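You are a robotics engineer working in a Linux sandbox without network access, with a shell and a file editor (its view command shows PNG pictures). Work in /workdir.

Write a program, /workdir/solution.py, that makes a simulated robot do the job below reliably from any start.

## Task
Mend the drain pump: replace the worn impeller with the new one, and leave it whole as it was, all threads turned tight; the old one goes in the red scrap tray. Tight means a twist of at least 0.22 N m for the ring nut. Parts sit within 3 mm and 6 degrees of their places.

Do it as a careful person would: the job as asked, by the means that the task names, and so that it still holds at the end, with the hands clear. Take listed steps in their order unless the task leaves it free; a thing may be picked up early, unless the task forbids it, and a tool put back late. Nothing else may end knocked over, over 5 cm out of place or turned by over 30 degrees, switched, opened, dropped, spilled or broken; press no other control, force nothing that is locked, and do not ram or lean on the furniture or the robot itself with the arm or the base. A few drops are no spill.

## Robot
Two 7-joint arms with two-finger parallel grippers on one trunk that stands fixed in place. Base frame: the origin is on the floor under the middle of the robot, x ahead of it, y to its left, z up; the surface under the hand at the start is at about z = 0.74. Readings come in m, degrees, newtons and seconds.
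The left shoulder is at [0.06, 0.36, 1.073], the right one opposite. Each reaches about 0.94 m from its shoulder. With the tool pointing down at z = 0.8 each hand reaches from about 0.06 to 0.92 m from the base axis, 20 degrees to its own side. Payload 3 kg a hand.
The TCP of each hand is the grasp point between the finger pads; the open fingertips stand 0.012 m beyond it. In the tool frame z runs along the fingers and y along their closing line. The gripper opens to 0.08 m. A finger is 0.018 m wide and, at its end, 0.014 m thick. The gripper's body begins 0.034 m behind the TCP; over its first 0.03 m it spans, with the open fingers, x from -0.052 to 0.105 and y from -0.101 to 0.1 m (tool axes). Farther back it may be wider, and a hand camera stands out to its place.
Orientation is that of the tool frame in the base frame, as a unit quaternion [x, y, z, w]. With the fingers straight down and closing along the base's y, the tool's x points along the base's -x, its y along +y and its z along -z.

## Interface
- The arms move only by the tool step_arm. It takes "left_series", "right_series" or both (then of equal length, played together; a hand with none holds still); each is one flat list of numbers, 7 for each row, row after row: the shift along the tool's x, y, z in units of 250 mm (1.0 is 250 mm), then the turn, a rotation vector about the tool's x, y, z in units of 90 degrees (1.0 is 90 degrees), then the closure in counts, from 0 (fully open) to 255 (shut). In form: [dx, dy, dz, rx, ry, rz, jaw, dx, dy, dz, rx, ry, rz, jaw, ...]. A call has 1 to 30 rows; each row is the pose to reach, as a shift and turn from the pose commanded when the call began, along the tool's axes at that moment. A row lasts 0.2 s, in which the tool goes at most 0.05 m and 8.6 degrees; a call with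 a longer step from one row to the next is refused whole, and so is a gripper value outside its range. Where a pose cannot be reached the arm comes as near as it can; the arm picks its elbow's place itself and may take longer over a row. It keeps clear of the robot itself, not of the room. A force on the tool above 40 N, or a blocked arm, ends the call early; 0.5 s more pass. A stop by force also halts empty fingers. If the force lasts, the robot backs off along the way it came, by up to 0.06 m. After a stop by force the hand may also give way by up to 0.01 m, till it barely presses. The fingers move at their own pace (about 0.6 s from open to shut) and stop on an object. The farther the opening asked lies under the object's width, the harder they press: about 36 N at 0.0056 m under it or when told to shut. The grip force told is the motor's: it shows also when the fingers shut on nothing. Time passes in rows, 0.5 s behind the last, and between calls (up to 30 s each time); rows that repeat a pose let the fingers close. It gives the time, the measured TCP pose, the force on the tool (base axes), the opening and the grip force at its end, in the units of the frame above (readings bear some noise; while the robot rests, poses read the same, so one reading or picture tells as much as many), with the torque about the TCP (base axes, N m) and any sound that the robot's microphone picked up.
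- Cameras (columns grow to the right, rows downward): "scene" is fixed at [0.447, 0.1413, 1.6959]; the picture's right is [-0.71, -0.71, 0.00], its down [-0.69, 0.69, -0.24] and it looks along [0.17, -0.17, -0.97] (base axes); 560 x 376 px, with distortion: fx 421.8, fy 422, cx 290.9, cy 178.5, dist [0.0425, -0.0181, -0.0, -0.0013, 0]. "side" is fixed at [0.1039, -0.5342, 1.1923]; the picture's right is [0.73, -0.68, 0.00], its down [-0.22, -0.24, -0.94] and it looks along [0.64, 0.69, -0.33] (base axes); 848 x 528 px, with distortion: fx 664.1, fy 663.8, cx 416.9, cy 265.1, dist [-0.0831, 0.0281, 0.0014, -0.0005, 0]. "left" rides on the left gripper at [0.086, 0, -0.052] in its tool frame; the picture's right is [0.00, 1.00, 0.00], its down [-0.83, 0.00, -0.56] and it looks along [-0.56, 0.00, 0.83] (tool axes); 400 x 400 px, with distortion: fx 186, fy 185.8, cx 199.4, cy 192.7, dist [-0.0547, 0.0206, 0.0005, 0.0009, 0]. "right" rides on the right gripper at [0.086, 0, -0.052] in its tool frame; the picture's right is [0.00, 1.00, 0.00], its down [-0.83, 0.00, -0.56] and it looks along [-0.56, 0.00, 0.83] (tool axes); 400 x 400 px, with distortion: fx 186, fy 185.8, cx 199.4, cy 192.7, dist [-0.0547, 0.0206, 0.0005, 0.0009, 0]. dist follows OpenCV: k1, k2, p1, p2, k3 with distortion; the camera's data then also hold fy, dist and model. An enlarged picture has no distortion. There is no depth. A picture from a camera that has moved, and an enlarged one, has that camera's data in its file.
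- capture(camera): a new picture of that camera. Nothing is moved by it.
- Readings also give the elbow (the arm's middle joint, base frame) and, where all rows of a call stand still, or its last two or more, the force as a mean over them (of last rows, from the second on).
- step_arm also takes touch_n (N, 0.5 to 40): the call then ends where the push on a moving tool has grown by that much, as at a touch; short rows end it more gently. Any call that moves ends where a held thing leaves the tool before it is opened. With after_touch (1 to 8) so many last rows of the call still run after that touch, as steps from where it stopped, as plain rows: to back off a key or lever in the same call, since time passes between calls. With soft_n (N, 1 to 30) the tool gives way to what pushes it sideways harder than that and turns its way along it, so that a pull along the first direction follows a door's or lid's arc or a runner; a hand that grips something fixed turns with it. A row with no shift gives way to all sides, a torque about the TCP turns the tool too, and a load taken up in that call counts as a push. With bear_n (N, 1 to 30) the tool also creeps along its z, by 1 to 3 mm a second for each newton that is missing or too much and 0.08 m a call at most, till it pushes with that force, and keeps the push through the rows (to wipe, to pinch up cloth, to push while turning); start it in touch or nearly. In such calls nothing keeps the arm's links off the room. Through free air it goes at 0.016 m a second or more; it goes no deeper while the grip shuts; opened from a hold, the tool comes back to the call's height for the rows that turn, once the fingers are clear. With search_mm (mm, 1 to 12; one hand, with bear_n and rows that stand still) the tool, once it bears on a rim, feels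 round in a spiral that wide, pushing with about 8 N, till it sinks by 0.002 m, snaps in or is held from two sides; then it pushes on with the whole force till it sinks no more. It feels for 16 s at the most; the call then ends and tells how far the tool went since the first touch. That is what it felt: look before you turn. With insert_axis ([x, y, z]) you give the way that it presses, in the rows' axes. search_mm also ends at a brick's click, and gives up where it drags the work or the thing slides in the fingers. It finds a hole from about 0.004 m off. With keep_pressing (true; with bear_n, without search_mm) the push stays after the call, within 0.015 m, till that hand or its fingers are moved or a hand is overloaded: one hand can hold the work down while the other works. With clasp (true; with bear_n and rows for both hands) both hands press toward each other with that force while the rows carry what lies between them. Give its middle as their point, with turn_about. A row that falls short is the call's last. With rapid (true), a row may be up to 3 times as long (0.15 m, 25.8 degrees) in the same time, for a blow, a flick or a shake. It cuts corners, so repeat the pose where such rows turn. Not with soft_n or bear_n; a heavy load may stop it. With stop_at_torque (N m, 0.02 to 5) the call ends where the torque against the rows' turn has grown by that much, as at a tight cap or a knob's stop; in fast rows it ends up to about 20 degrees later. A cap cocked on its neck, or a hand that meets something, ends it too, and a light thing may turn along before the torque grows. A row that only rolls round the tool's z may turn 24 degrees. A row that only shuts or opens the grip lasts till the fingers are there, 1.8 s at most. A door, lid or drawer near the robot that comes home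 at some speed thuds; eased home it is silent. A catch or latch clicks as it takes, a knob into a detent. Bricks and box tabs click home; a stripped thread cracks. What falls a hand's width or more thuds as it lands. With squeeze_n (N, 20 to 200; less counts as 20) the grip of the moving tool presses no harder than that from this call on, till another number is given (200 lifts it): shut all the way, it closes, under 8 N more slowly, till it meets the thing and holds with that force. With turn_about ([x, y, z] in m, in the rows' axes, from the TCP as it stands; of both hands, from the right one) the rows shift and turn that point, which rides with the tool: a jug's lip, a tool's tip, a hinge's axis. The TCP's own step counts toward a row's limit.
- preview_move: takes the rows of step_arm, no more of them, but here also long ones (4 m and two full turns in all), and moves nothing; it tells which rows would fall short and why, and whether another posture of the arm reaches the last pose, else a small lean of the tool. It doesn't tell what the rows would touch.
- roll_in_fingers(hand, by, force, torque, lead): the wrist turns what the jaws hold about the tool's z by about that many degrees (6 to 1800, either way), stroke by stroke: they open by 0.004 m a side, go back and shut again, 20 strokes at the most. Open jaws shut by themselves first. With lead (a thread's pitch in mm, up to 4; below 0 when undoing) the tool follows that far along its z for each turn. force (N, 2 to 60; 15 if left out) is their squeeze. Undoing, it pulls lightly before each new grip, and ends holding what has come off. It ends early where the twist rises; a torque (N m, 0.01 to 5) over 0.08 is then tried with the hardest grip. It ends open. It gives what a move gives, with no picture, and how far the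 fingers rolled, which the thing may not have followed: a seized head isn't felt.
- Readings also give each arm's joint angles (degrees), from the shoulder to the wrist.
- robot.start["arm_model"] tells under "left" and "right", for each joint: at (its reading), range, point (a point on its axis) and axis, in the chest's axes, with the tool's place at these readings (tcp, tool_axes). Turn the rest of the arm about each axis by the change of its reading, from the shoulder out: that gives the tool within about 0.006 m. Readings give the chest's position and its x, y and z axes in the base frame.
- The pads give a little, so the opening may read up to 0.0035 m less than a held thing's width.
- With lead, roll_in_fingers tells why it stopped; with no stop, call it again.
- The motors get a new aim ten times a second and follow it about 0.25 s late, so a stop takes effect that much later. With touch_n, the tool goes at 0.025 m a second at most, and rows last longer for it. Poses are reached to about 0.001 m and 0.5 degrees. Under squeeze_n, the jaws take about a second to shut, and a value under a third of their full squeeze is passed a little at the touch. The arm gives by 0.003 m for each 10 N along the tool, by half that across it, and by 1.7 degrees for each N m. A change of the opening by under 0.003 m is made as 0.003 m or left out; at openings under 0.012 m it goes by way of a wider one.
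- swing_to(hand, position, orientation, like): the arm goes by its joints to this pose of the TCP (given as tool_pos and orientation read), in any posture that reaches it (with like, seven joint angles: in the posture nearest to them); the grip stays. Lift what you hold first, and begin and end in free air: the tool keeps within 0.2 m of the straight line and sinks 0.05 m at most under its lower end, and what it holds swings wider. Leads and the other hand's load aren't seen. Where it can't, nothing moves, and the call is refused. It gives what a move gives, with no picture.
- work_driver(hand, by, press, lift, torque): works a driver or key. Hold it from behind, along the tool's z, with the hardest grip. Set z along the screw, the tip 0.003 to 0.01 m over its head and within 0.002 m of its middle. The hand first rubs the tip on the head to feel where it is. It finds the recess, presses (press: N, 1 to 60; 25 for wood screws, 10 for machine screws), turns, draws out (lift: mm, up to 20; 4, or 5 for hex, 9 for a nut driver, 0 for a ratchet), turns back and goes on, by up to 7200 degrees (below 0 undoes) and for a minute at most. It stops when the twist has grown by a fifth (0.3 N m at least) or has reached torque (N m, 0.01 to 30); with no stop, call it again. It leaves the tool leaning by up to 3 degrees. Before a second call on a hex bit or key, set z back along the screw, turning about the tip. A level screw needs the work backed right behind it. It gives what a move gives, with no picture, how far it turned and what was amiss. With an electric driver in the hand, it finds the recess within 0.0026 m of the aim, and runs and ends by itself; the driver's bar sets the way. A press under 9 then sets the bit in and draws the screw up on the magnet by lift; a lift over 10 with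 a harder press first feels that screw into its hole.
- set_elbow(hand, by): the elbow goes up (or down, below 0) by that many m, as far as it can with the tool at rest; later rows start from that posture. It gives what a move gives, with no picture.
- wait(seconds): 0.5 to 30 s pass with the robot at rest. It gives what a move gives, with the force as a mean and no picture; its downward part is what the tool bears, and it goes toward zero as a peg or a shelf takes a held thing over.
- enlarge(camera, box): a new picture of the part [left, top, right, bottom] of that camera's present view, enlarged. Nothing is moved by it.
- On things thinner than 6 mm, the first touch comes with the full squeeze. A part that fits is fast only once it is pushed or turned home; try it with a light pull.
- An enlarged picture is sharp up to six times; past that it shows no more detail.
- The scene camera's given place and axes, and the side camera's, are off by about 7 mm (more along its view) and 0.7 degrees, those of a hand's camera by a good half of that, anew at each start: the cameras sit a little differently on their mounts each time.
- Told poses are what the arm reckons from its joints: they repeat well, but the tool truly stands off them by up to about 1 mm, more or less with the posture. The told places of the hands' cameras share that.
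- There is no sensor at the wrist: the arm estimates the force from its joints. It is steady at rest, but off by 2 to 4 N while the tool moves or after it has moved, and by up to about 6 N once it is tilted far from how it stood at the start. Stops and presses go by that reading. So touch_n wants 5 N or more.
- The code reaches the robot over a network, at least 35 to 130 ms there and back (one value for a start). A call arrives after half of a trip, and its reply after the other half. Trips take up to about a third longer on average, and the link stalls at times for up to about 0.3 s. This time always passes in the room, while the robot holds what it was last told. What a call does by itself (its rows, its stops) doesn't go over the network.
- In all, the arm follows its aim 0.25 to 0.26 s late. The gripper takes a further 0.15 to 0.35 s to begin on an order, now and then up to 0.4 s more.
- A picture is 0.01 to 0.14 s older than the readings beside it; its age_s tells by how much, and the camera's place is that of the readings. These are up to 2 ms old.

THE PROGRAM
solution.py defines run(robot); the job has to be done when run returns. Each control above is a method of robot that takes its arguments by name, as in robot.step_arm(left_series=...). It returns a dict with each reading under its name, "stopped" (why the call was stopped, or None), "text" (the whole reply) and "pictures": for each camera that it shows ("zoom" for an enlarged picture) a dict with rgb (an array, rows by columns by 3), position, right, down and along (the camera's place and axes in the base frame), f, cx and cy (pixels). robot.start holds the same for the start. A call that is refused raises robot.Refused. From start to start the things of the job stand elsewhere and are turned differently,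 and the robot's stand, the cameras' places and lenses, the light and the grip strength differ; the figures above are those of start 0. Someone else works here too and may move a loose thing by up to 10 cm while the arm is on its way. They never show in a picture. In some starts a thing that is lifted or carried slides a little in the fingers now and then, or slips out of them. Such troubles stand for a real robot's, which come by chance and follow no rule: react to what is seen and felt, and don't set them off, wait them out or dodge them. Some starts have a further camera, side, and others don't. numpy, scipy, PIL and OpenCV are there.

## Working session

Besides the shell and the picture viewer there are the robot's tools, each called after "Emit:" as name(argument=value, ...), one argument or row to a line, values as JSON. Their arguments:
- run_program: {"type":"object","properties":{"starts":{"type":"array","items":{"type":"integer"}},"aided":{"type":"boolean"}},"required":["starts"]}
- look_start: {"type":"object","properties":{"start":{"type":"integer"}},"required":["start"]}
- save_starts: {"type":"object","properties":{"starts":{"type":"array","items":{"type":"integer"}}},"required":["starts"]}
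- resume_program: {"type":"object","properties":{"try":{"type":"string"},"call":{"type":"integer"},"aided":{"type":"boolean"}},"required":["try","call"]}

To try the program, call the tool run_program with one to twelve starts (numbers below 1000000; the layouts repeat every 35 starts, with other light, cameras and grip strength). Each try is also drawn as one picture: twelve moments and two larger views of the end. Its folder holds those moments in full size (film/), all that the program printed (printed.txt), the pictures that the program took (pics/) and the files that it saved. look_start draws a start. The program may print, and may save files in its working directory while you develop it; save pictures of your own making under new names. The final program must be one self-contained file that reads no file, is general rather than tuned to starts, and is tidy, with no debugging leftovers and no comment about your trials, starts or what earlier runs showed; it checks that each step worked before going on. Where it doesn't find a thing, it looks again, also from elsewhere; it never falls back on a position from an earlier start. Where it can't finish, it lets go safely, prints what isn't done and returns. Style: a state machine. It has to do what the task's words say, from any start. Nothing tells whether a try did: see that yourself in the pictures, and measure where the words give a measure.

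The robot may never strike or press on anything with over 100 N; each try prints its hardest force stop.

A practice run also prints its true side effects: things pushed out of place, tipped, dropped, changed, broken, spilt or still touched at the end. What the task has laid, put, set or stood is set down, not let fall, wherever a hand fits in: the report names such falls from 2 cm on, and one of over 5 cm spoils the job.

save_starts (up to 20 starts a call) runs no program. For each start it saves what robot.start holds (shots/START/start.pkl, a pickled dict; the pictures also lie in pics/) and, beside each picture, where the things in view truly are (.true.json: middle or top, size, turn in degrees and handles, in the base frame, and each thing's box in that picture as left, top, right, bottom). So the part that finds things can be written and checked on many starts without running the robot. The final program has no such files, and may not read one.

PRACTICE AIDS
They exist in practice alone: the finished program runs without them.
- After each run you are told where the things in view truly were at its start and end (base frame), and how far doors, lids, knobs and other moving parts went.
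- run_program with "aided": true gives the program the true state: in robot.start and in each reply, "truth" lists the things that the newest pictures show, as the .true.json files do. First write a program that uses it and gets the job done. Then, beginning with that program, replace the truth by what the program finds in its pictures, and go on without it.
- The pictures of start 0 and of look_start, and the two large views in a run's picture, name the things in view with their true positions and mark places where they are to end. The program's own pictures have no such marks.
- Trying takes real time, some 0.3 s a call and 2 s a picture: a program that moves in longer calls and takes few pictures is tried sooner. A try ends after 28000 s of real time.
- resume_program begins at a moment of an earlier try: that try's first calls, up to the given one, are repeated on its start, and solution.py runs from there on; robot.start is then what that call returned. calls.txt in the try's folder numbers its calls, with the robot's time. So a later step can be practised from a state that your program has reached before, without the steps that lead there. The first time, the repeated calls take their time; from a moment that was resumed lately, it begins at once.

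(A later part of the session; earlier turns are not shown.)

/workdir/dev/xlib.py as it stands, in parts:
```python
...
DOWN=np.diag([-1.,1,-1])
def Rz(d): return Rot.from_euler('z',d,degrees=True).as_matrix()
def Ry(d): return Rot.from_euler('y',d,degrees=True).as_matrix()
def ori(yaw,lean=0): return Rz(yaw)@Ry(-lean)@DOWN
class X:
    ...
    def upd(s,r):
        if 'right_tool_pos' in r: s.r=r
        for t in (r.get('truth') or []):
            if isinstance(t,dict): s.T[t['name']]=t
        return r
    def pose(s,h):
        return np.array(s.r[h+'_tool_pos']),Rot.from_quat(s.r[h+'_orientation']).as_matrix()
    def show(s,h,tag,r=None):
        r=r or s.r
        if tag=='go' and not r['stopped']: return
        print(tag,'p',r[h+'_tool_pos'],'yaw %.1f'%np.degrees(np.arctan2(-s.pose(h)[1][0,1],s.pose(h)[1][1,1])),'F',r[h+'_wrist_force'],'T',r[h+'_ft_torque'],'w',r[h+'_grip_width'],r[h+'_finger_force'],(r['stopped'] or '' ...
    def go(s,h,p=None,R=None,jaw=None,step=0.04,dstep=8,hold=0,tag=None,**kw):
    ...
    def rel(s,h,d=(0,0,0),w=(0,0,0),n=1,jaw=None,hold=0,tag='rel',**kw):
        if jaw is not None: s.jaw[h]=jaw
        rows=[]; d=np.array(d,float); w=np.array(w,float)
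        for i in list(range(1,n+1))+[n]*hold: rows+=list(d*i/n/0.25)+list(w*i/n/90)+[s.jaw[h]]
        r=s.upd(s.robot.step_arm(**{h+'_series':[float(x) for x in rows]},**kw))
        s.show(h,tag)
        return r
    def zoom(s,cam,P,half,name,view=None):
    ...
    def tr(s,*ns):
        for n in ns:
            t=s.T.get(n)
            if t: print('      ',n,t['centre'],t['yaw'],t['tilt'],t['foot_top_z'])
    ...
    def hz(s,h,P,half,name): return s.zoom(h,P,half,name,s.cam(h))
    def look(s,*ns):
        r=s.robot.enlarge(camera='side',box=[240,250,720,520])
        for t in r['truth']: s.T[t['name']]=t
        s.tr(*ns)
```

View /workdir/v/a.png

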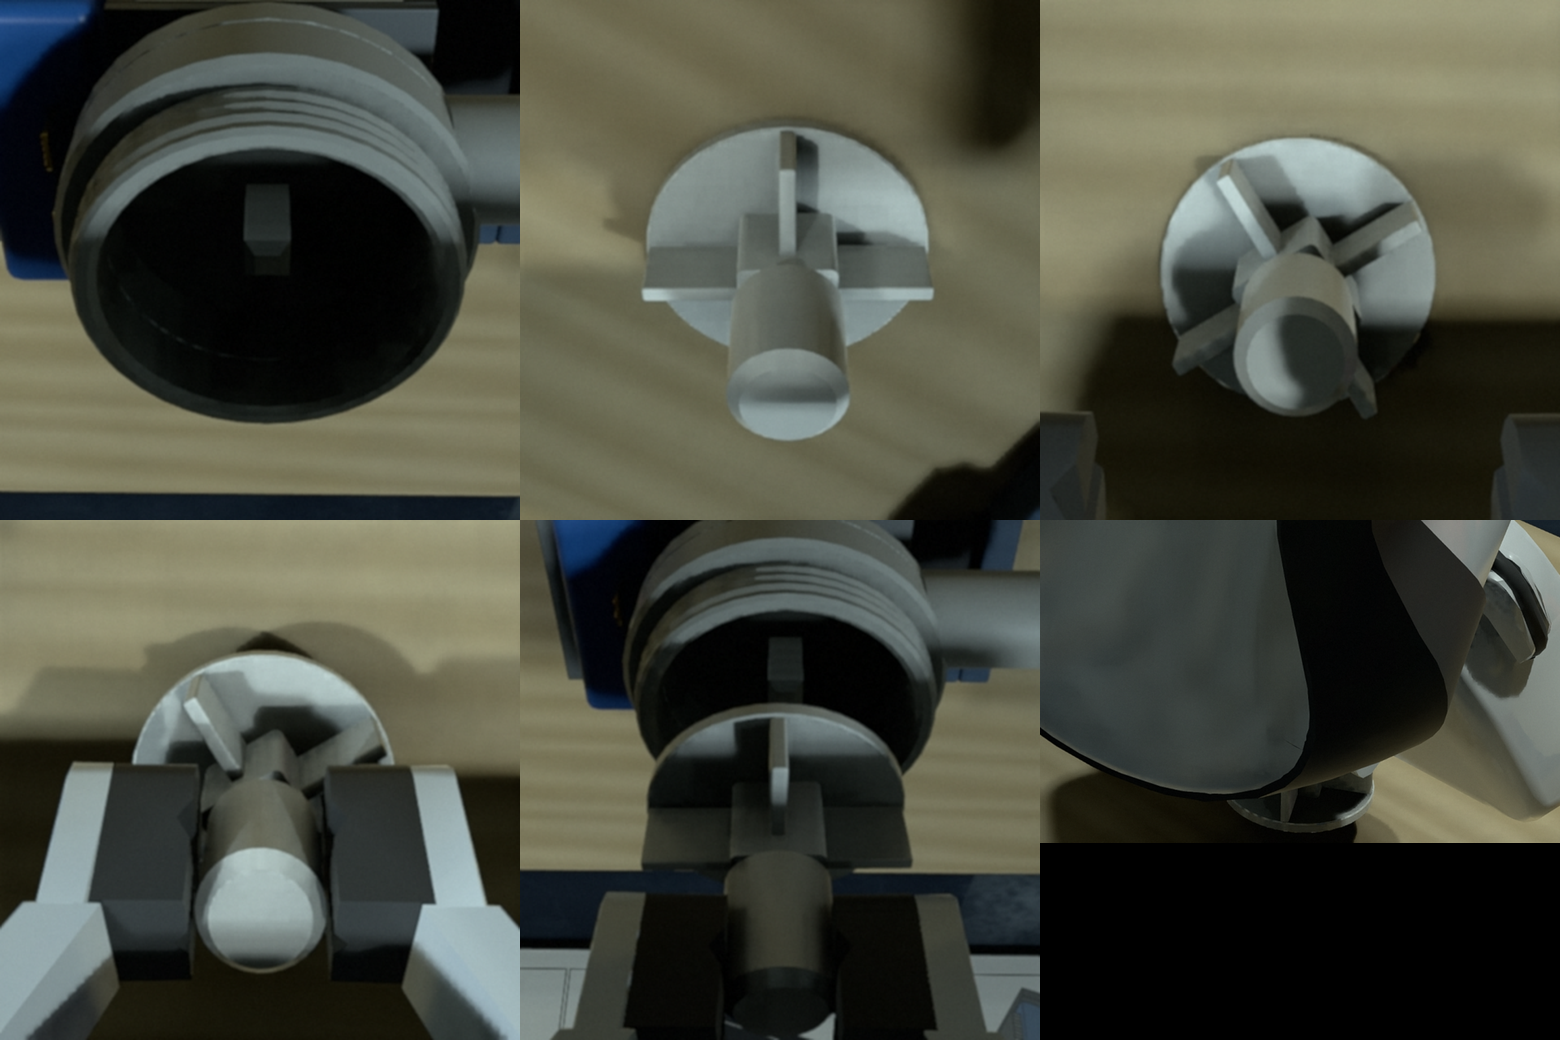

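```bash
cd /workdir && tail -2 runs/007_start0/calls.txt; sed -i "s/if 'allow' not in l\]/if 'allow' not in l and 'stopped in' not in l]/; s/(r\['stopped'\] or '')\[:90\]/(r['stopped'] or '')[:130]/" dev/xlib.py; cat > dev/e5.py <<'E'
def run(robot):
    x=X(robot); h='right'; x.jaw[h]=255
    x.upd(robot.wait(seconds=0.5))
    side=robot.capture(camera='side')['pictures']['side']
    X0,Y0=0.655,0; P=np.array([X0,Y0,0.819])
    for dx,dy,dyaw,mode in [(0.0015,0,0,'wig'),(0,0.002,0,'wig'),(-0.002,0,0,'soft'),(0.002,0.001,0,'search'),(0,0,0,'wig')]:
        print('insert',dx,dy,dyaw,mode)
        x.go(h,[X0+dx,Y0+dy,0.852],ori(dyaw),hold=1)
        x.go(h,[X0+dx,Y0+dy,0.826],step=0.002,touch_n=5,tag='ins'); x.look('new impeller')
        if x.pose(h)[0][2]>0.836:
            if mode=='wig':
                rows=[]
                for a in [3,6,3,0,-3,-6,-3,0]*2: rows+=[0,0,0,0,0,a/90,255]
                x.upd(robot.step_arm(right_series=rows,bear_n=8)); x.show(h,'wig')
            if mode=='soft': x.rel(h,n=15,bear_n=8,soft_n=2)
            if mode=='search': x.rel(h,n=3,bear_n=8,search_mm=3)
            x.look('new impeller','drain pump body')
        if dx or dy: x.go(h,[X0+dx,Y0+dy,0.855],step=0.01,hold=1);x.look('new impeller')
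    x.rel(h,jaw=150,hold=2); x.look('new impeller')
    x.go(h,[X0,Y0,0.87],hold=1); x.hz(h,P,0.035,'d0')
    x.rel(h,jaw=255,hold=2)
    x.go(h,[X0,Y0,0.838],step=0.003,touch_n=6,tag='feel top')
    x.go(h,[X0,Y0,0.88],hold=1)
    C=np.array([0.725,-0.141,0])
    x.go(h,C+[0,0,.88],jaw=80); x.go(h,C+[0,0,.782],step=0.02,hold=1); x.rel(h,jaw=255,hold=2)
    x.go(h,C+[0,0,.87],step=0.02); x.go(h,[X0,Y0,0.87],hold=1,tag='over'); x.look('pump cover')
    for dx,dy in [(0.003,0),(0,0.0015),(0,0)]:
        print('cover',dx,dy)
        x.go(h,[X0+dx,Y0+dy,0.855],hold=1)
        x.go(h,[X0+dx,Y0+dy,0.835],step=0.002,touch_n=7,tag='ins'); x.look('pump cover','drain pump body')
        if dx or dy: x.go(h,[X0+dx,Y0+dy,0.86],step=0.01,hold=1)
    x.rel(h,jaw=80,hold=2); x.look('pump cover')
    x.go(h,[X0,Y0,0.89],hold=1)
    C=np.array([0.655,-0.201,0])
    x.go(h,C+[0,0,.89],ori(170),jaw=0); x.go(h,C+[0,0,.769],step=0.02,hold=1); x.rel(h,jaw=255,hold=2)
    x.go(h,C+[0,0,.88],step=0.02); x.go(h,[X0,Y0,0.88],hold=1,tag='over'); x.hz(h,P+[0,0,.04],0.06,'d1'); x.tr('ring nut')
    x.go(h,[X0,Y0,0.842],step=0.01,hold=1)
    x.go(h,[X0,Y0,0.826],step=0.002,touch_n=6,tag='nut on'); x.look('ring nut','drain pump body')
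    for i in range(5):
        x.rel(h,[0,0,0],[0,0,170],n=20,hold=1,tag='turn',bear_n=4,stop_at_torque=0.3); x.look('ring nut','drain pump body')
        x.rel(h,jaw=0,hold=2,tag='open')
        x.rel(h,w=[0,0,-170],n=8,hold=1,tag='back')
        x.rel(h,jaw=255,hold=2,tag='shut')
E
cat dev/xlib.py dev/e5.py > solution.py; python3 -m py_compile solution.py
```

```text
170 231.3 s step_arm
171 231.4 s enlarge
```

Emit:
resume_program(
  try="runs/007_start0",
  call=170,
  aided=true,
)

```text
start 0: the program ran to its end; ended at 376 s after 94 calls; force stops 0; side effects: pump ring is still touched; picture: runs/008_start0/film.png
truly, at the start (base frame, m): new impeller middle [0.61, -0.109, 0.77], turned 31.0 degrees; pump cover middle [0.655, 0.0, 0.834], turned -90.0 degrees; ring nut middle [0.655, 0.0, 0.819], turned -90.0 degrees; worn impeller middle [0.655, 0.0, 0.816], turned -90.0 degrees; pump scrap top [0.675, 0.215, 0.758], turned -90.0 degrees; red scrap tray middle [0.675, 0.215, 0.769], turned -90.0 degrees; drain pump body middle [0.655, 0.007, 0.787], turned -90.0 degrees; drain pump board middle [0.655, 0.0, 0.751], turned -90.0 degrees; orange tape gun middle [0.916, -0.44, 0.782], turned 8.0 degrees; drain pump leaflet middle [0.943, -0.017, 0.873], turned -91.0 degrees; orange gun brake knob middle [0.89, -0.534, 0.823], turned to 0.0 degrees (shut 0.0, open 180.0); orange gun tape guide middle [0.957, -0.433, 0.786], turned to -0.2 degrees (shut 0.0, open 38.0)
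truly, at the end (base frame, m): new impeller middle [0.655, 0.0, 0.816], turned 0.0 degrees; pump cover middle [0.655, 0.0, 0.834], turned -90.0 degrees; ring nut middle [0.655, 0.0, 0.821], turned -73.0 degrees; worn impeller middle [0.571, 0.089, 0.77], turned -89.0 degrees; pump scrap top [0.675, 0.215, 0.758], turned -90.0 degrees; drain pump body middle [0.655, 0.007, 0.787], turned -90.0 degrees; drain pump board middle [0.655, 0.0, 0.751], turned -90.0 degrees; red scrap tray middle [0.675, 0.215, 0.769], turned -90.0 degrees; drain pump leaflet middle [0.943, -0.017, 0.873], turned -91.0 degrees
truly, parts that move: orange gun brake knob turns from 0 (shut) to 180 (open) degrees: 0 at the start, 0 to 0 on the way, 0 at the end; orange gun tape guide turns from 0 (shut) to 38 (open) degrees: -0.2 at the start, -0.2 to -0.2 on the way, -0.2 at the end; orange gun hub turns from 0 (shut) to 360 (open) degrees: -0 at the start, -0 to -0 on the way, -0 at the end
07] w 0.08 0.1  
back p [0.6555, -0.0001, 0.8308] yaw 170.2 F [0.1, 0.4, -0.3] T [-0.1, 0.06, -0.05] w 0.08 0.1  
shut p [0.6554, 0.0001, 0.8307] yaw 170.2 F [0.1, 1.2, 0.4] T [-0.2, 0.08, -0.03] w 0.0583 36.1  
turn p [0.6544, 0.0008, 0.8297] yaw -0.0 F [-3.9, 1.6, 2.9] T [-0.2, 0.09, 0.07] w 0.0583 36.1  
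       ring nut [0.655, 0.0, 0.824] 40.0 0 [0.817, 0.832]
       drain pump body [0.655, 0.008, 0.787] -90.0 0 [0.754, 0.82]
open p [0.6543, 0.0008, 0.8297] yaw -0.0 F [-1.0, 1.1, -0.8] T [-0.18, 0.09, 0.06] w 0.08 0.0  
back p [0.6548, 0.0002, 0.8272] yaw 170.1 F [-0.6, 1.4, -1.0] T [-0.22, 0.14, -0.02] w 0.08 0.1  
shut p [0.6548, 0.0004, 0.8272] yaw 170.0 F [-3.1, 3.5, -0.6] T [-0.23, 0.08, 0.0] w 0.058 35.9  
turn p [0.6554, 0.0004, 0.8257] yaw -0.1 F [-2.1, 1.6, 2.7] T [-0.03, -0.12, 0.05] w 0.058 36.3  
       ring nut [0.655, 0.0, 0.823] -131.0 0 [0.816, 0.831]
       drain pump body [0.655, 0.007, 0.787] -90.0 0 [0.754, 0.82]
open p [0.6554, 0.0003, 0.8257] yaw -0.1 F [-0.8, 1.0, -1.6] T [-0.16, -0.02, 0.01] w 0.08 0.1  
back p [0.655, -0.0, 0.8226] yaw 170.4 F [-2.1, 0.0, -1.1] T [-0.17, -0.17, -0.04] w 0.08 0.0  
shut p [0.6548, 0.0005, 0.8227] yaw 170.1 F [-0.5, 1.2, -0.5] T [-0.24, -0.06, -0.08] w 0.0583 36.4  
turn p [0.6553, 0.0004, 0.8219] yaw 34.3 F [0.5, 4.1, -1.8] T [-0.48, 0.13, -0.02] w 0.0583 36.0 stopped in row 17 (right hand): the torque grew by the amount asked; the commanded pose is now the measured one 
       ring nut [0.655, 0.0, 0.822] 94.0 0 [0.815, 0.83]
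       drain pump body [0.655, 0.007, 0.787] -91.0 0 [0.754, 0.82]
open p [0.6553, 0.0004, 0.8219] yaw 34.4 F [0.6, 2.3, -1.7] T [-0.45, 0.08, 0.0] w 0.08 0.0  
back p [0.6553, 0.0006, 0.822] yaw -155.2 F [-0.1, 1.3, -1.7] T [-0.17, 0.02, 0.02] w 0.08 0.0  
shut p [0.6557, 0.0004, 0.8222] yaw -155.3 F [0.1, 0.4, -2.0] T [-0.16, 0.01, 0.05] w 0.0583 36.8  
turn p [0.6544, 0.0004, 0.8216] yaw 37.6 F [1.3, 1.4, 0.1] T [0.04, 0.32, -0.13] w 0.0583 35.5 stopped in row 21 (right hand): the torque grew by the amount asked; the commanded pose is now the measured one 
       ring nut [0.655, 0.0, 0.821] -73.0 0 [0.814, 0.829]
       drain pump body [0.655, 0.008, 0.787] -90.0 0 [0.754, 0.82]
open p [0.6543, 0.0005, 0.8217] yaw 37.6 F [-1.4, 1.6, -0.2] T [-0.26, -0.07, -0.1] w 0.08 0.0  
back p [0.654, 0.0002, 0.8215] yaw -152.0 F [-1.8, -0.8, 1.5] T [-0.02, 0.05, 0.01] w 0.08 0.0  
shut p [0.6549, 0.0001, 0.8222] yaw -152.1 F [-0.7, 0.0, 0.1] T [-0.1, -0.03, -0.04] w 0.0586 36.1
```

```bash
cd /workdir/runs/008_start0; sed 's/stopped in row \([0-9]*\) (right hand): the force on the tool changed.*/TOUCH \1/; s/ T \[[^]]*,\([^],]*\)\]/ Tz\1/' printed.txt | cut -c1-260 | grep -v '^open\|^back\|^shut' | head -70; tail -2 calls.txt
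```

```text
insert 0.0015 0 0 wig
ins p [0.6568, 0.0003, 0.8444] yaw 0.5 F [-1.4, 0.7, 0.7] Tz 0.15 w 0.0127 36.5 TOUCH 7
       new impeller [0.657, 0.0, 0.828] 0.0 2 [0.811, 0.844]
wig p [0.6564, 0.0006, 0.8336] yaw 0.3 F [-5.1, -0.4, 7.2] Tz 0.16 w 0.0127 35.8  
       new impeller [0.656, 0.0, 0.817] 1.0 3 [0.8, 0.834]
       drain pump body [0.655, 0.007, 0.787] -90.0 0 [0.754, 0.82]
       new impeller [0.657, -0.001, 0.834] 1.0 3 [0.816, 0.851]
insert 0 0.002 0 wig
ins p [0.6551, 0.0022, 0.8455] yaw -0.2 F [0.8, -0.1, -0.1] Tz 0.1 w 0.0127 35.9 TOUCH 6
       new impeller [0.655, 0.001, 0.829] 0.0 3 [0.812, 0.846]
wig p [0.6554, 0.001, 0.8331] yaw 0.1 F [-2.3, -3.0, 6.3] Tz 0.07 w 0.0127 36.2  
       new impeller [0.656, 0.0, 0.816] 0.0 2 [0.8, 0.833]
       drain pump body [0.655, 0.007, 0.787] -89.0 0 [0.754, 0.82]
       new impeller [0.654, 0.003, 0.834] 0.0 1 [0.817, 0.85]
insert -0.002 0 0 soft
ins p [0.6541, 0.0002, 0.8445] yaw 0.1 F [-1.4, 0.8, 0.6] Tz 0.02 w 0.0127 37.0 TOUCH 7
       new impeller [0.654, 0.0, 0.828] 0.0 1 [0.811, 0.844]
rel p [0.6549, 0.0011, 0.8327] yaw 0.0 F [1.6, 1.9, 7.1] Tz 0.04 w 0.0127 35.6  
       new impeller [0.655, 0.0, 0.816] 0.0 0 [0.8, 0.832]
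       drain pump body [0.655, 0.008, 0.787] -90.0 0 [0.754, 0.82]
       new impeller [0.653, -0.001, 0.834] 0.0 1 [0.818, 0.85]
insert 0.002 0.001 0 search
ins p [0.6576, 0.0011, 0.8515] yaw 0.1 F [-1.0, 1.3, 0.1] Tz 0.0 w 0.0127 36.3 TOUCH 2
       new impeller [0.658, 0.0, 0.835] 0.0 1 [0.818, 0.851]
rel p [0.6549, 0.0006, 0.8326] yaw -0.5 F [-1.0, 1.4, -0.6] Tz 0.02 w 0.0127 35.5 stopped in row 3 (right hand): it sank and bears again, or is held from two sides; the commanded pose is now the measured one 
       new impeller [0.655, 0.0, 0.816] 0.0 0 [0.8, 0.832]
       drain pump body [0.655, 0.008, 0.787] -90.0 0 [0.754, 0.82]
       new impeller [0.658, 0.0, 0.838] 0.0 0 [0.822, 0.854]
insert 0 0 0 wig
ins p [0.6548, 0.0004, 0.8326] yaw 0.1 F [0.2, 2.7, -1.5] Tz 0.22 w 0.0127 36.4 TOUCH 14
       new impeller [0.655, 0.0, 0.816] 0.0 0 [0.8, 0.832]
rel p [0.6543, -0.0001, 0.8326] yaw 0.1 F [-1.1, 0.5, -0.8] Tz 0.15 w 0.0325 0.0  
       new impeller [0.655, 0.0, 0.816] 0.0 0 [0.8, 0.832]
rel p [0.6554, 0.0002, 0.8704] yaw 0.1 F [1.2, 1.0, 0.4] Tz -0.03 w 0.0 28.0  
feel top p [0.6556, -0.0004, 0.8444] yaw 0.1 F [-1.5, 0.6, 0.3] Tz 0.06 w 0.0 28.0 TOUCH 11
rel p [0.7256, -0.1414, 0.782] yaw 0.2 F [-0.6, -1.3, -0.8] Tz -0.01 w 0.0273 36.0  
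over p [0.6546, 0.0002, 0.8694] yaw -0.0 F [-1.2, 1.7, -0.4] Tz 0.02 w 0.0273 35.8  
       pump cover [0.655, 0.0, 0.862] -90.0 1 [0.841, 0.882]
cover 0.003 0
ins p [0.6588, 0.0006, 0.8481] yaw -0.0 F [0.3, 0.3, -1.3] Tz -0.04 w 0.0273 36.9 TOUCH 7
       pump cover [0.659, 0.0, 0.84] -90.0 1 [0.82, 0.86]
       drain pump body [0.655, 0.008, 0.787] -90.0 0 [0.754, 0.82]
cover 0 0.0015
ins p [0.655, 0.0014, 0.8424] yaw -0.0 F [-1.7, 1.8, -0.8] Tz 0.06 w 0.0273 36.0 TOUCH 11
       pump cover [0.655, 0.001, 0.834] -90.0 0 [0.814, 0.854]
       drain pump body [0.655, 0.008, 0.787] -90.0 0 [0.754, 0.82]
cover 0 0
ins p [0.6547, 0.0006, 0.8422] yaw -0.0 F [-0.7, 0.3, 2.8] Tz 0.07 w 0.0273 36.1 TOUCH 9
       pump cover [0.655, 0.0, 0.834] -90.0 0 [0.814, 0.854]
       drain pump body [0.655, 0.008, 0.787] -90.0 0 [0.754, 0.82]
rel p [0.6541, 0.0001, 0.8423] yaw -0.0 F [-0.2, 0.4, -0.8] Tz 0.08 w 0.0552 0.0  
       pump cover [0.655, 0.0, 0.834] -90.0 0 [0.814, 0.854]
rel p [0.6552, -0.2008, 0.7685] yaw 170.0 F [-2.2, 2.1, -1.9] Tz 0.01 w 0.058 35.9  
over p [0.655, 0.0003, 0.8805] yaw 170.0 F [-0.3, -0.6, 0.6] Tz -0.08 w 0.058 35.8  
       ring nut [0.655, 0.0, 0.873] 20.0 0 [0.866, 0.881]
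nut on p [0.6547, 0.0003, 0.8341] yaw 170.0 F [-1.2, 0.1, 0.1] Tz 0.03 w 0.058 36.4 TOUCH 6
       ring nut [0.655, 0.0, 0.827] 20.0 0 [0.819, 0.834]
       drain pump body [0.655, 0.007, 0.787] -90.0 0 [0.754, 0.82]
turn p [0.6546, 0.0004, 0.8329] yaw 0.1 F [-2.8, 0.3, 3.6] Tz 0.05 w 0.058 35.9  
       ring nut [0.655, 0.0, 0.826] -150.0 0 [0.818, 0.833]
       drain pump body [0.655, 0.007, 0.787] -90.0 0 [0.754, 0.82]
turn p [0.6544, 0.0008, 0.8297] yaw -0.0 F [-3.9, 1.6, 2.9] Tz 0.07 w 0.0583 36.1  
       ring nut [0.655, 0.0, 0.824] 40.0 0 [0.817, 0.832]
       drain pump body [0.655, 0.008, 0.787] -90.0 0 [0.754, 0.82]
turn p [0.6554, 0.0004, 0.8257] yaw -0.1 F [-2.1, 1.6, 2.7] Tz 0.05 w 0.058 36.3  
       ring nut [0.655, 0.0, 0.823] -131.0 0 [0.816, 0.831]
       drain pump body [0.655, 0.007, 0.787] -90.0 0 [0.754, 0.82]
turn p [0.6553, 0.0004, 0.8219] yaw 34.3 F [0.5, 4.1, -1.8] Tz -0.02 w 0.0583 36.0 stopped in row 17 (right hand): the torque grew by the amount asked; the commanded pose is now the measured one 
       ring nut [0.655, 0.0, 0.822] 94.0 0 [0.815, 0.83]
       drain pump body [0.655, 0.007, 0.787] -91.0 0 [0.754, 0.82]
263 374.6 s step_arm
264 376.2 s step_arm
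```

```bash
cd /workdir && cat > dev/e6.py <<'E'
def run(robot):
    x=X(robot); h='right'; x.jaw[h]=255
    x.upd(robot.wait(seconds=0.5))
    X0,Y0=0.655,0; P=np.array([X0,Y0,0.819])
    x.rel(h,jaw=0,hold=2,tag='open')
    x.go(h,[X0,Y0,0.829],ori(170),hold=1)
    x.rel(h,jaw=255,hold=2,tag='shut')
    x.rel(h,[0,0,0.0012],[0,0,170],n=20,hold=2,tag='turn',stop_at_torque=0.3); x.look('ring nut','drain pump body')
    x.rel(h,jaw=0,hold=2,tag='open')
    x.rel(h,w=[0,0,-170],n=8,hold=1,tag='back')
    x.go(h,[X0,Y0,0.828],ori(170),hold=1)
    x.rel(h,jaw=255,hold=2,tag='shut')
    for i in range(7):
        x.rel(h,[0,0,0.00014],[0,0,20],n=5,hold=2,tag='turn',stop_at_torque=0.3)
    x.look('ring nut','drain pump body')
    x.rel(h,jaw=0,hold=2,tag='open')
    x.go(h,[X0,Y0,0.827],ori(170),hold=1)
    x.rel(h,jaw=255,hold=2,tag='shut')
    for i in range(60):
        r=x.rel(h,[0,0,0],[0,0,3],n=2,hold=2,tag='turn')
        if i%3==0: x.look('ring nut','drain pump body')
        if abs(r[h+'_ft_torque'][2])>2.5 or 'crack' in r['text']: break
E
cat dev/xlib.py dev/e6.py > solution.py; python3 -m py_compile solution.py
```

```text
(no output)
```

Emit:
resume_program(
  try="runs/008_start0",
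  call=264,
  aided=true,
)

```text
start 0: the program ran to its end; ended at 501 s after 101 calls; force stops 0; side effects: pump ring is still touched; picture: runs/009_start0/film.png
truly, at the start (base frame, m): new impeller middle [0.61, -0.109, 0.77], turned 31.0 degrees; pump cover middle [0.655, 0.0, 0.834], turned -90.0 degrees; ring nut middle [0.655, 0.0, 0.819], turned -90.0 degrees; worn impeller middle [0.655, 0.0, 0.816], turned -90.0 degrees; pump scrap top [0.675, 0.215, 0.758], turned -90.0 degrees; red scrap tray middle [0.675, 0.215, 0.769], turned -90.0 degrees; drain pump body middle [0.655, 0.007, 0.787], turned -90.0 degrees; drain pump board middle [0.655, 0.0, 0.751], turned -90.0 degrees; orange tape gun middle [0.916, -0.44, 0.782], turned 8.0 degrees; drain pump leaflet middle [0.943, -0.017, 0.873], turned -91.0 degrees; orange gun brake knob middle [0.89, -0.534, 0.823], turned to 0.0 degrees (shut 0.0, open 180.0); orange gun tape guide middle [0.957, -0.433, 0.786], turned to -0.2 degrees (shut 0.0, open 38.0)
truly, at the end (base frame, m): new impeller middle [0.655, 0.0, 0.816], turned -1.0 degrees; pump cover middle [0.655, 0.0, 0.834], turned -95.0 degrees; ring nut middle [0.655, 0.0, 0.819], turned -2.0 degrees; worn impeller middle [0.571, 0.089, 0.77], turned -90.0 degrees; pump scrap top [0.675, 0.215, 0.758], turned -90.0 degrees; drain pump body middle [0.655, 0.007, 0.787], turned -91.0 degrees; drain pump board middle [0.655, 0.0, 0.751], turned -90.0 degrees; red scrap tray middle [0.675, 0.215, 0.769], turned -90.0 degrees; drain pump leaflet middle [0.943, -0.017, 0.873], turned -91.0 degrees
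truly, parts that move: orange gun brake knob turns from 0 (shut) to 180 (open) degrees: 0 at the start, 0 to 0 on the way, 0 at the end; orange gun tape guide turns from 0 (shut) to 38 (open) degrees: -0.2 at the start, -0.2 to -0.2 on the way, -0.2 at the end; orange gun roller turns from 0 (shut) to 360 (open) degrees: -0 at the start, -0 to -0 on the way, -0 at the end; orange gun hub turns from 0 (shut) to 360 (open) degrees: -0 at the start, -0 to -0 on the way, -0 at the end
w 0.0577 35.2  
turn p [0.655, 0.0, 0.8268] yaw 41.9 F [1.8, 2.6, -1.7] T [-0.17, 0.02, 0.64] w 0.058 36.3  
       ring nut [0.655, 0.0, 0.819] -1.0 0 [0.812, 0.827]
       drain pump body [0.655, 0.007, 0.787] -91.0 0 [0.754, 0.82]
turn p [0.6549, 0.0, 0.8268] yaw 39.3 F [-0.6, 0.1, -0.6] T [-0.04, -0.01, 0.72] w 0.058 35.7  
turn p [0.655, 0.0, 0.8267] yaw 36.4 F [0.2, 0.1, 1.3] T [-0.1, 0.07, 0.58] w 0.058 35.6  
turn p [0.655, 0.0001, 0.8267] yaw 33.0 F [-0.1, 0.1, -1.1] T [-0.22, 0.05, 0.64] w 0.058 36.3  
       ring nut [0.655, 0.0, 0.819] -1.0 0 [0.812, 0.827]
       drain pump body [0.655, 0.007, 0.787] -91.0 0 [0.754, 0.82]
turn p [0.6551, 0.0001, 0.8267] yaw 30.0 F [0.3, 1.6, 0.0] T [-0.34, 0.07, 0.48] w 0.058 36.2  
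turn p [0.6551, 0.0001, 0.8267] yaw 26.9 F [0.7, -0.1, -0.8] T [-0.29, 0.02, 0.41] w 0.058 36.2  
turn p [0.6551, 0.0001, 0.8267] yaw 24.1 F [-1.7, -0.5, 0.1] T [-0.21, -0.05, 0.53] w 0.058 36.1  
       ring nut [0.655, 0.0, 0.819] -1.0 0 [0.812, 0.827]
       drain pump body [0.655, 0.007, 0.787] -91.0 0 [0.754, 0.82]
turn p [0.6551, 0.0001, 0.8268] yaw 21.3 F [0.2, -0.8, -1.5] T [-0.01, 0.06, 0.76] w 0.0577 35.6  
turn p [0.6549, 0.0001, 0.8268] yaw 18.2 F [0.0, 0.8, 0.2] T [-0.34, -0.01, 0.55] w 0.058 36.4  
turn p [0.6549, 0.0001, 0.8268] yaw 15.2 F [-0.6, 2.0, -1.6] T [-0.42, 0.01, 0.65] w 0.058 35.6  
       ring nut [0.655, 0.0, 0.819] -2.0 0 [0.812, 0.827]
       drain pump body [0.655, 0.007, 0.787] -91.0 0 [0.754, 0.82]
turn p [0.6548, 0.0001, 0.8268] yaw 12.3 F [0.8, 0.3, 0.9] T [0.13, 0.07, 0.69] w 0.058 36.0  
turn p [0.655, 0.0001, 0.8268] yaw 9.1 F [-1.0, 0.9, 1.3] T [-0.44, 0.09, 0.41] w 0.058 35.9  
turn p [0.6549, 0.0002, 0.8268] yaw 6.0 F [-1.0, 0.9, -2.4] T [0.03, 0.06, 0.37] w 0.058 35.5  
       ring nut [0.655, 0.0, 0.819] -2.0 0 [0.812, 0.827]
       drain pump body [0.655, 0.007, 0.787] -91.0 0 [0.754, 0.82]
turn p [0.6551, 0.0002, 0.8268] yaw 2.7 F [0.0, 1.8, 0.8] T [-0.11, 0.19, 0.63] w 0.058 34.8  
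turn p [0.6551, 0.0002, 0.8268] yaw -0.1 F [-0.8, 2.4, -2.0] T [-0.16, 0.01, 0.71] w 0.058 36.4  
turn p [0.6549, 0.0002, 0.8268] yaw -3.3 F [-3.6, 1.2, 0.8] T [0.05, -0.3, 0.45] w 0.058 36.0  
       ring nut [0.655, 0.0, 0.819] -2.0 0 [0.812, 0.827]
       drain pump body [0.655, 0.007, 0.787] -91.0 0 [0.754, 0.82]
turn p [0.6551, 0.0002, 0.8269] yaw -6.1 F [-2.0, 0.8, 0.6] T [-0.74, -0.02, 0.29] w 0.058 35.4  
turn p [0.6549, 0.0002, 0.8269] yaw -8.9 F [-1.6, 1.2, 0.8] T [-0.76, 0.16, 0.31] w 0.058 36.2
```

```bash
cd /workdir/runs/009_start0; sed 's/stopped in row \([0-9]*\) (right hand): the force on the tool changed.*/TOUCH \1/; s/ T \[[^]]*,\([^],]*\)\]/ Tz\1/; s/p \[[^]]*,\([^],]*\)\]/z\1/' printed.txt | cut -c1-160 | grep -v '^open\|^back' | awk '/ring nut/{printf "   nut %s %s", $5,$6; next} /pump body/{print "  body",$4,$5,$6,$7,$8; next} {print}' | head -110; tail -2 calls.txt
```

```text
shut z 0.8291 yaw 169.9 F [-2.2, 0.9, -0.2] Tz -0.1 w 0.058 36.4  
turn z 0.8275 yaw -0.2 F [1.0, 2.3, -0.2] Tz -0.01 w 0.058 36.0  
   nut 0.82] 117.0  body [0.655, 0.007, 0.787] -90.0 0
shut z 0.8282 yaw 169.9 F [-0.4, 0.8, -1.5] Tz -0.09 w 0.058 35.7  
turn z 0.828 yaw 150.0 F [0.2, 1.2, -0.3] Tz -0.01 w 0.058 35.2  
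turn z 0.8279 yaw 129.9 F [-0.8, 2.6, -0.3] Tz -0.01 w 0.058 35.6  
turn z 0.8278 yaw 109.8 F [-1.2, 1.4, -1.9] Tz 0.02 w 0.058 36.0  
turn z 0.8277 yaw 89.8 F [-2.9, -0.4, -0.6] Tz -0.16 w 0.058 36.1  
turn z 0.8276 yaw 70.3 F [-2.0, 0.6, 0.5] Tz 0.03 w 0.058 36.2 stopped in row 7 (right hand): the torque grew by the amount asked; the commanded pose is now the
turn z 0.8276 yaw 66.1 F [-0.2, 2.9, -0.4] Tz -0.16 w 0.058 35.8 stopped in row 3 (right hand): the torque grew by the amount asked; the commanded pose is now t
turn z 0.8276 yaw 63.5 F [-2.3, 1.3, -1.0] Tz -0.18 w 0.058 35.8 stopped in row 3 (right hand): the torque grew by the amount asked; the commanded pose is now t
   nut 0.819] 11.0  body [0.655, 0.007, 0.787] -89.0 0
shut z 0.8272 yaw 169.9 F [0.8, -0.4, -1.3] Tz -0.04 w 0.058 35.8  
turn z 0.8272 yaw 168.0 F [0.1, 2.5, -1.3] Tz 0.45 w 0.058 36.3  
   nut 0.819] 9.0  body [0.655, 0.007, 0.787] -91.0 0
turn z 0.8271 yaw 165.2 F [-2.1, -1.8, 1.3] Tz 0.63 w 0.0577 35.3  
turn z 0.8268 yaw 161.7 F [1.0, 3.6, 0.0] Tz 0.54 w 0.058 36.2  
turn z 0.8269 yaw 158.9 F [2.1, 0.3, -2.6] Tz 0.68 w 0.058 36.2  
   nut 0.819] 5.0  body [0.655, 0.007, 0.787] -91.0 0
turn z 0.8268 yaw 156.2 F [-0.7, 1.3, -1.5] Tz 0.71 w 0.058 36.0  
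turn z 0.8268 yaw 153.2 F [-3.0, -0.5, -0.2] Tz 0.66 w 0.058 35.8  
turn z 0.8268 yaw 149.8 F [-0.2, 0.5, -1.0] Tz 0.48 w 0.058 36.0  
   nut 0.819] 5.0  body [0.655, 0.007, 0.787] -91.0 0
turn z 0.8268 yaw 146.6 F [-0.8, 3.1, -2.6] Tz 0.42 w 0.058 36.2  
turn z 0.8268 yaw 143.8 F [0.6, 2.2, -2.8] Tz 0.51 w 0.058 35.4  
turn z 0.8268 yaw 141.2 F [0.7, 3.0, 0.6] Tz 0.74 w 0.058 36.7  
   nut 0.819] 4.0  body [0.655, 0.007, 0.787] -91.0 0
turn z 0.8268 yaw 137.7 F [-1.1, -0.2, -1.7] Tz 0.57 w 0.058 35.9  
turn z 0.8268 yaw 135.0 F [1.1, 2.8, -0.2] Tz 0.7 w 0.058 36.1  
turn z 0.8267 yaw 132.2 F [-0.4, 0.9, -1.9] Tz 0.57 w 0.058 36.4  
   nut 0.819] 4.0  body [0.655, 0.007, 0.787] -91.0 0
turn z 0.8267 yaw 129.3 F [-1.1, 1.1, 1.5] Tz 0.63 w 0.058 36.1  
turn z 0.8267 yaw 125.7 F [-3.4, -1.1, 1.4] Tz 0.51 w 0.058 35.8  
turn z 0.8267 yaw 122.9 F [0.4, 0.8, 0.2] Tz 0.38 w 0.058 36.1  
   nut 0.819] 3.0  body [0.655, 0.007, 0.787] -91.0 0
turn z 0.8266 yaw 120.1 F [-2.6, 1.2, -1.6] Tz 0.49 w 0.058 35.7  
turn z 0.8267 yaw 117.1 F [-1.4, 4.3, 0.3] Tz 0.66 w 0.058 36.1  
turn z 0.8269 yaw 113.8 F [0.3, 0.0, -1.5] Tz 0.5 w 0.058 36.2  
   nut 0.819] 3.0  body [0.655, 0.007, 0.787] -91.0 0
turn z 0.8268 yaw 111.1 F [-1.2, 1.6, 2.4] Tz 0.53 w 0.058 37.0  
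turn z 0.8268 yaw 108.3 F [-1.4, 0.0, -0.6] Tz 0.64 w 0.058 35.8  
turn z 0.8268 yaw 105.1 F [-0.1, 1.4, -0.3] Tz 0.67 w 0.058 35.8  
   nut 0.819] 2.0  body [0.655, 0.007, 0.787] -91.0 0
turn z 0.8268 yaw 101.7 F [0.0, -0.8, -0.2] Tz 0.47 w 0.058 36.0  
turn z 0.8268 yaw 99.0 F [-0.5, 0.1, -0.7] Tz 0.5 w 0.058 35.5  
turn z 0.8267 yaw 96.0 F [-3.1, 0.0, -0.3] Tz 0.59 w 0.058 36.1  
   nut 0.819] 2.0  body [0.655, 0.007, 0.787] -91.0 0
turn z 0.8267 yaw 93.2 F [-3.2, -1.7, -0.5] Tz 0.83 w 0.058 35.5  
turn z 0.8268 yaw 90.0 F [0.0, 1.0, 0.7] Tz 0.61 w 0.058 36.2  
turn z 0.8268 yaw 87.0 F [1.5, 3.2, -1.0] Tz 0.5 w 0.058 36.4  
   nut 0.819] 1.0  body [0.655, 0.007, 0.787] -91.0 0
turn z 0.8268 yaw 84.5 F [-0.7, 1.8, -0.1] Tz 0.72 w 0.058 36.1  
turn z 0.8267 yaw 81.2 F [-1.4, 0.4, -0.4] Tz 0.65 w 0.058 35.9  
turn z 0.8267 yaw 77.7 F [-0.5, 1.9, -0.6] Tz 0.44 w 0.058 35.5  
   nut 0.819] 1.0  body [0.655, 0.007, 0.787] -91.0 0
turn z 0.8267 yaw 74.9 F [-0.8, 2.3, 0.0] Tz 0.5 w 0.058 36.1  
turn z 0.8267 yaw 72.2 F [-1.2, 1.5, -1.6] Tz 0.67 w 0.058 35.8  
turn z 0.8267 yaw 69.5 F [-0.1, -0.6, -0.9] Tz 0.68 w 0.058 35.2  
   nut 0.819] 1.0  body [0.655, 0.007, 0.787] -91.0 0
turn z 0.8268 yaw 66.1 F [-0.7, -1.2, -0.9] Tz 0.57 w 0.058 35.9  
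turn z 0.8268 yaw 63.1 F [-1.6, 0.1, 0.9] Tz 0.74 w 0.058 36.0  
turn z 0.8268 yaw 60.5 F [-0.6, -1.0, 0.0] Tz 0.78 w 0.058 35.5  
   nut 0.819] 0.0  body [0.655, 0.007, 0.787] -91.0 0
turn z 0.8268 yaw 57.4 F [-1.0, 1.2, 0.4] Tz 0.7 w 0.058 36.0  
turn z 0.8267 yaw 53.8 F [0.1, 1.1, 0.6] Tz 0.61 w 0.058 35.9  
turn z 0.8267 yaw 51.1 F [-1.4, 1.3, -0.1] Tz 0.71 w 0.058 36.3  
   nut 0.819] 0.0  body [0.655, 0.007, 0.787] -91.0 0
turn z 0.8267 yaw 48.2 F [0.5, -1.1, -1.2] Tz 0.7 w 0.058 35.7  
turn z 0.8267 yaw 45.2 F [0.0, 0.9, -0.7] Tz 0.83 w 0.0577 35.2  
turn z 0.8268 yaw 41.9 F [1.8, 2.6, -1.7] Tz 0.64 w 0.058 36.3  
   nut 0.819] -1.0  body [0.655, 0.007, 0.787] -91.0 0
turn z 0.8268 yaw 39.3 F [-0.6, 0.1, -0.6] Tz 0.72 w 0.058 35.7  
turn z 0.8267 yaw 36.4 F [0.2, 0.1, 1.3] Tz 0.58 w 0.058 35.6  
turn z 0.8267 yaw 33.0 F [-0.1, 0.1, -1.1] Tz 0.64 w 0.058 36.3  
   nut 0.819] -1.0  body [0.655, 0.007, 0.787] -91.0 0
turn z 0.8267 yaw 30.0 F [0.3, 1.6, 0.0] Tz 0.48 w 0.058 36.2  
turn z 0.8267 yaw 26.9 F [0.7, -0.1, -0.8] Tz 0.41 w 0.058 36.2  
turn z 0.8267 yaw 24.1 F [-1.7, -0.5, 0.1] Tz 0.53 w 0.058 36.1  
   nut 0.819] -1.0  body [0.655, 0.007, 0.787] -91.0 0
turn z 0.8268 yaw 21.3 F [0.2, -0.8, -1.5] Tz 0.76 w 0.0577 35.6  
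turn z 0.8268 yaw 18.2 F [0.0, 0.8, 0.2] Tz 0.55 w 0.058 36.4  
turn z 0.8268 yaw 15.2 F [-0.6, 2.0, -1.6] Tz 0.65 w 0.058 35.6  
   nut 0.819] -2.0  body [0.655, 0.007, 0.787] -91.0 0
turn z 0.8268 yaw 12.3 F [0.8, 0.3, 0.9] Tz 0.69 w 0.058 36.0  
turn z 0.8268 yaw 9.1 F [-1.0, 0.9, 1.3] Tz 0.41 w 0.058 35.9  
turn z 0.8268 yaw 6.0 F [-1.0, 0.9, -2.4] Tz 0.37 w 0.058 35.5  
   nut 0.819] -2.0  body [0.655, 0.007, 0.787] -91.0 0
turn z 0.8268 yaw 2.7 F [0.0, 1.8, 0.8] Tz 0.63 w 0.058 34.8  
turn z 0.8268 yaw -0.1 F [-0.8, 2.4, -2.0] Tz 0.71 w 0.058 36.4  
turn z 0.8268 yaw -3.3 F [-3.6, 1.2, 0.8] Tz 0.45 w 0.058 36.0  
   nut 0.819] -2.0  body [0.655, 0.007, 0.787] -91.0 0
turn z 0.8269 yaw -6.1 F [-2.0, 0.8, 0.6] Tz 0.29 w 0.058 35.4  
turn z 0.8269 yaw -8.9 F [-1.6, 1.2, 0.8] Tz 0.31 w 0.058 36.2  
364 499.5 s step_arm
365 500.8 s step_arm
```

```bash
cd /workdir && cat > dev/e7.py <<'E'
def run(robot):
    x=X(robot); h='right'; x.jaw[h]=255
    x.upd(robot.wait(seconds=0.5))
    side=robot.capture(camera='side')['pictures']['side']
    for i in range(9): x.rel(h,[0,0,0],[0,0,-3],n=2,hold=2,tag='undo')
    x.rel(h,jaw=0,hold=2,tag='open')
    x.go(h,[0.655,0,0.9]); 
    # hand broadside and end-on to the side camera, level with it
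    c=side['position']; a=np.array(side['along']); az=np.degrees(np.arctan2(a[1],a[0]))
    Q=c+0.62*np.array([np.cos(np.radians(az)),np.sin(np.radians(az)),0]); Q[2]=1.08
    for k,yaw in enumerate([az,az+90,az+180]):
        x.go(h,Q,ori(yaw),hold=1,tag='pose')
        x.zoom('side',Q+[0,0,0.075],0.1,'h%d'%k,side)
    print(x.T.keys())
    # feel the hand's back edge on the board: lean until the body lands first
    x.go(h,[0.56,-0.2,0.95],ori(180+20),jaw=255)
    for lean in (60,70):
        x.go(h,[0.56,-0.3,0.87],Rz(200)@Ry(lean)@DOWN,hold=1,tag='lean')
        x.go(h,[0.56,-0.3,0.745],step=0.005,touch_n=6,tag='touch %d'%lean)
        x.zoom('side',[0.5,-0.3,0.8],0.15,'h%d'%lean,side) if 0 else None
    for lean in (-20,-35):
        x.go(h,[0.56,-0.3,0.9]); x.go(h,[0.56,-0.3,0.9],Rz(200)@Ry(20)@DOWN); x.go(h,[0.47,-0.3,0.9],Rz(110)@Ry(0)@DOWN) if lean==-20 else None
        x.go(h,[0.47,-0.3,0.87],Rz(110)@Ry(lean)@DOWN,hold=1,tag='lean')
        x.go(h,[0.47,-0.3,0.745],step=0.005,touch_n=6,tag='touch %d'%lean)
    x.go(h,[0.47,-0.3,0.9])
E
cat dev/xlib.py dev/e7.py > solution.py; python3 -m py_compile solution.py
```

```text
(no output)
```

Emit:
resume_program(
  try="runs/009_start0",
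  call=365,
  aided=true,
)

```text
start 0: the program ran to its end; ended at 565 s after 34 calls; force stops 1, the hardest at 40 N; side effects: none; picture: runs/010_start0/film.png
truly, at the start (base frame, m): new impeller middle [0.61, -0.109, 0.77], turned 31.0 degrees; pump cover middle [0.655, 0.0, 0.834], turned -90.0 degrees; ring nut middle [0.655, 0.0, 0.819], turned -90.0 degrees; worn impeller middle [0.655, 0.0, 0.816], turned -90.0 degrees; pump scrap top [0.675, 0.215, 0.758], turned -90.0 degrees; red scrap tray middle [0.675, 0.215, 0.769], turned -90.0 degrees; drain pump body middle [0.655, 0.007, 0.787], turned -90.0 degrees; drain pump board middle [0.655, 0.0, 0.751], turned -90.0 degrees; orange tape gun middle [0.916, -0.44, 0.782], turned 8.0 degrees; drain pump leaflet middle [0.943, -0.017, 0.873], turned -91.0 degrees; orange gun brake knob middle [0.89, -0.534, 0.823], turned to 0.0 degrees (shut 0.0, open 180.0); orange gun tape guide middle [0.957, -0.433, 0.786], turned to -0.2 degrees (shut 0.0, open 38.0)
truly, at the end (base frame, m): new impeller middle [0.655, 0.0, 0.816], turned 1.0 degrees; pump cover middle [0.655, 0.0, 0.834], turned -93.0 degrees; ring nut middle [0.655, 0.0, 0.819], turned 0.0 degrees; worn impeller middle [0.571, 0.089, 0.77], turned -90.0 degrees; pump scrap top [0.675, 0.215, 0.758], turned -90.0 degrees; red scrap tray middle [0.675, 0.215, 0.769], turned -90.0 degrees; drain pump body middle [0.655, 0.007, 0.787], turned -89.0 degrees; drain pump board middle [0.655, 0.0, 0.751], turned -90.0 degrees
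truly, parts that move: orange gun brake knob turns from 0 (shut) to 180 (open) degrees: 0 at the start, 0 to 0 on the way, 0 at the end; orange gun tape guide turns from 0 (shut) to 38 (open) degrees: -0.2 at the start, -0.2 to -0.2 on the way, -0.2 at the end; orange gun hub turns from 0 (shut) to 360 (open) degrees: -0 at the start, -0 to -0 on the way, -0 at the end; orange gun roller turns from 0 (shut) to 360 (open) degrees: -0 at the start, -0 to -0 on the way, -0 at the end
3  
undo p [0.6556, 0.0003, 0.8271] yaw -5.2 F [1.7, 2.2, 0.1] T [0.02, 0.08, -0.47] w 0.058 36.7  
undo p [0.6553, 0.0003, 0.8271] yaw -2.3 F [-2.0, 4.0, -0.1] T [-0.49, -0.09, -0.85] w 0.058 35.9  
undo p [0.6554, 0.0004, 0.827] yaw 1.3 F [-0.1, 2.1, -1.2] T [0.01, 0.06, -0.32] w 0.058 35.7  
undo p [0.655, 0.0003, 0.8271] yaw 3.8 F [1.7, 2.9, -0.1] T [-0.35, 0.07, -0.8] w 0.058 35.7  
undo p [0.6556, 0.0004, 0.827] yaw 6.8 F [1.7, 2.4, -1.8] T [0.33, 0.39, -0.55] w 0.058 36.7  
undo p [0.6556, 0.0004, 0.827] yaw 9.8 F [-1.3, 3.7, -0.8] T [0.12, 0.2, -0.48] w 0.058 35.7  
undo p [0.6553, 0.0003, 0.827] yaw 13.0 F [-0.5, 0.7, -0.9] T [-0.37, 0.02, -0.57] w 0.058 35.8  
undo p [0.6553, 0.0004, 0.827] yaw 16.1 F [0.1, 2.0, -0.9] T [-0.56, 0.15, -0.67] w 0.058 36.2  
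open p [0.6553, 0.0003, 0.8269] yaw 17.1 F [-1.5, 1.5, -2.3] T [-0.27, 0.06, -0.02] w 0.08 0.2  
pose p [0.5258, -0.0803, 1.081] yaw 46.9 F [-0.6, -0.1, -1.3] T [-0.14, -0.02, -0.03] w 0.08 0.1  
pose p [0.526, -0.0805, 1.0797] yaw 136.8 F [-1.4, 2.7, -0.5] T [-0.37, -0.05, -0.03] w 0.08 0.0  
pose p [0.5265, -0.0804, 1.0802] yaw -132.6 F [-1.6, 1.2, -1.2] T [-0.17, -0.15, -0.05] w 0.08 0.0  
dict_keys(['pump cover', 'ring nut', 'worn impeller', 'pump scrap', 'drain pump body', 'drain pump board', 'red scrap tray', 'drain pump leaflet'])
lean p [0.5606, -0.3, 0.8708] yaw -160.1 F [1.5, -0.7, -0.2] T [0.0, 0.02, 0.2] w 0.0 27.2  
touch 60 p [0.5617, -0.3008, 0.8242] yaw -159.4 F [-0.1, -0.4, -1.6] T [-0.13, -0.08, 0.19] w 0.0 28.0  
lean p [0.5612, -0.3015, 0.8293] yaw -159.4 F [-0.1, -0.4, 0.0] T [-0.06, 0.05, 0.17] w 0.0 27.7  
touch 70 p [0.5622, -0.3027, 0.8214] yaw -158.9 F [-2.1, 0.4, -0.2] T [-0.2, -0.13, 0.05] w 0.0 28.5  
lean p [0.47, -0.2996, 0.8694] yaw 110.1 F [-0.9, 1.6, 0.0] T [-0.3, -0.02, -0.05] w 0.0 27.8  
touch -20 p [0.4702, -0.2997, 0.7546] yaw 110.2 F [-0.3, -0.9, 1.5] T [-0.3, -0.27, -0.11] w 0.0062 0.0 stopped in row 25 (right hand): the force on the tool passed its limit at 40 N (the readings are from after the stop); the command ['stops so far: 1, the hardest at 40 N']
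lean p [0.4708, -0.2992, 0.8703] yaw 109.5 F [-1.3, 3.0, -1.1] T [-0.31, -0.07, 0.08] w 0.0 0.1  ['stops so far: 1, the hardest at 40 N']
touch -35 p [0.4707, -0.3, 0.7551] yaw 109.6 F [-2.3, 1.0, -1.9] T [-0.24, -0.14, -0.1] w 0.0 0.0 stopped in row 26 (right hand): the force on the tool changed by as much as was asked; the commanded pose now lies on the row's li ['stops so far: 1, the hardest at 40 N']
```

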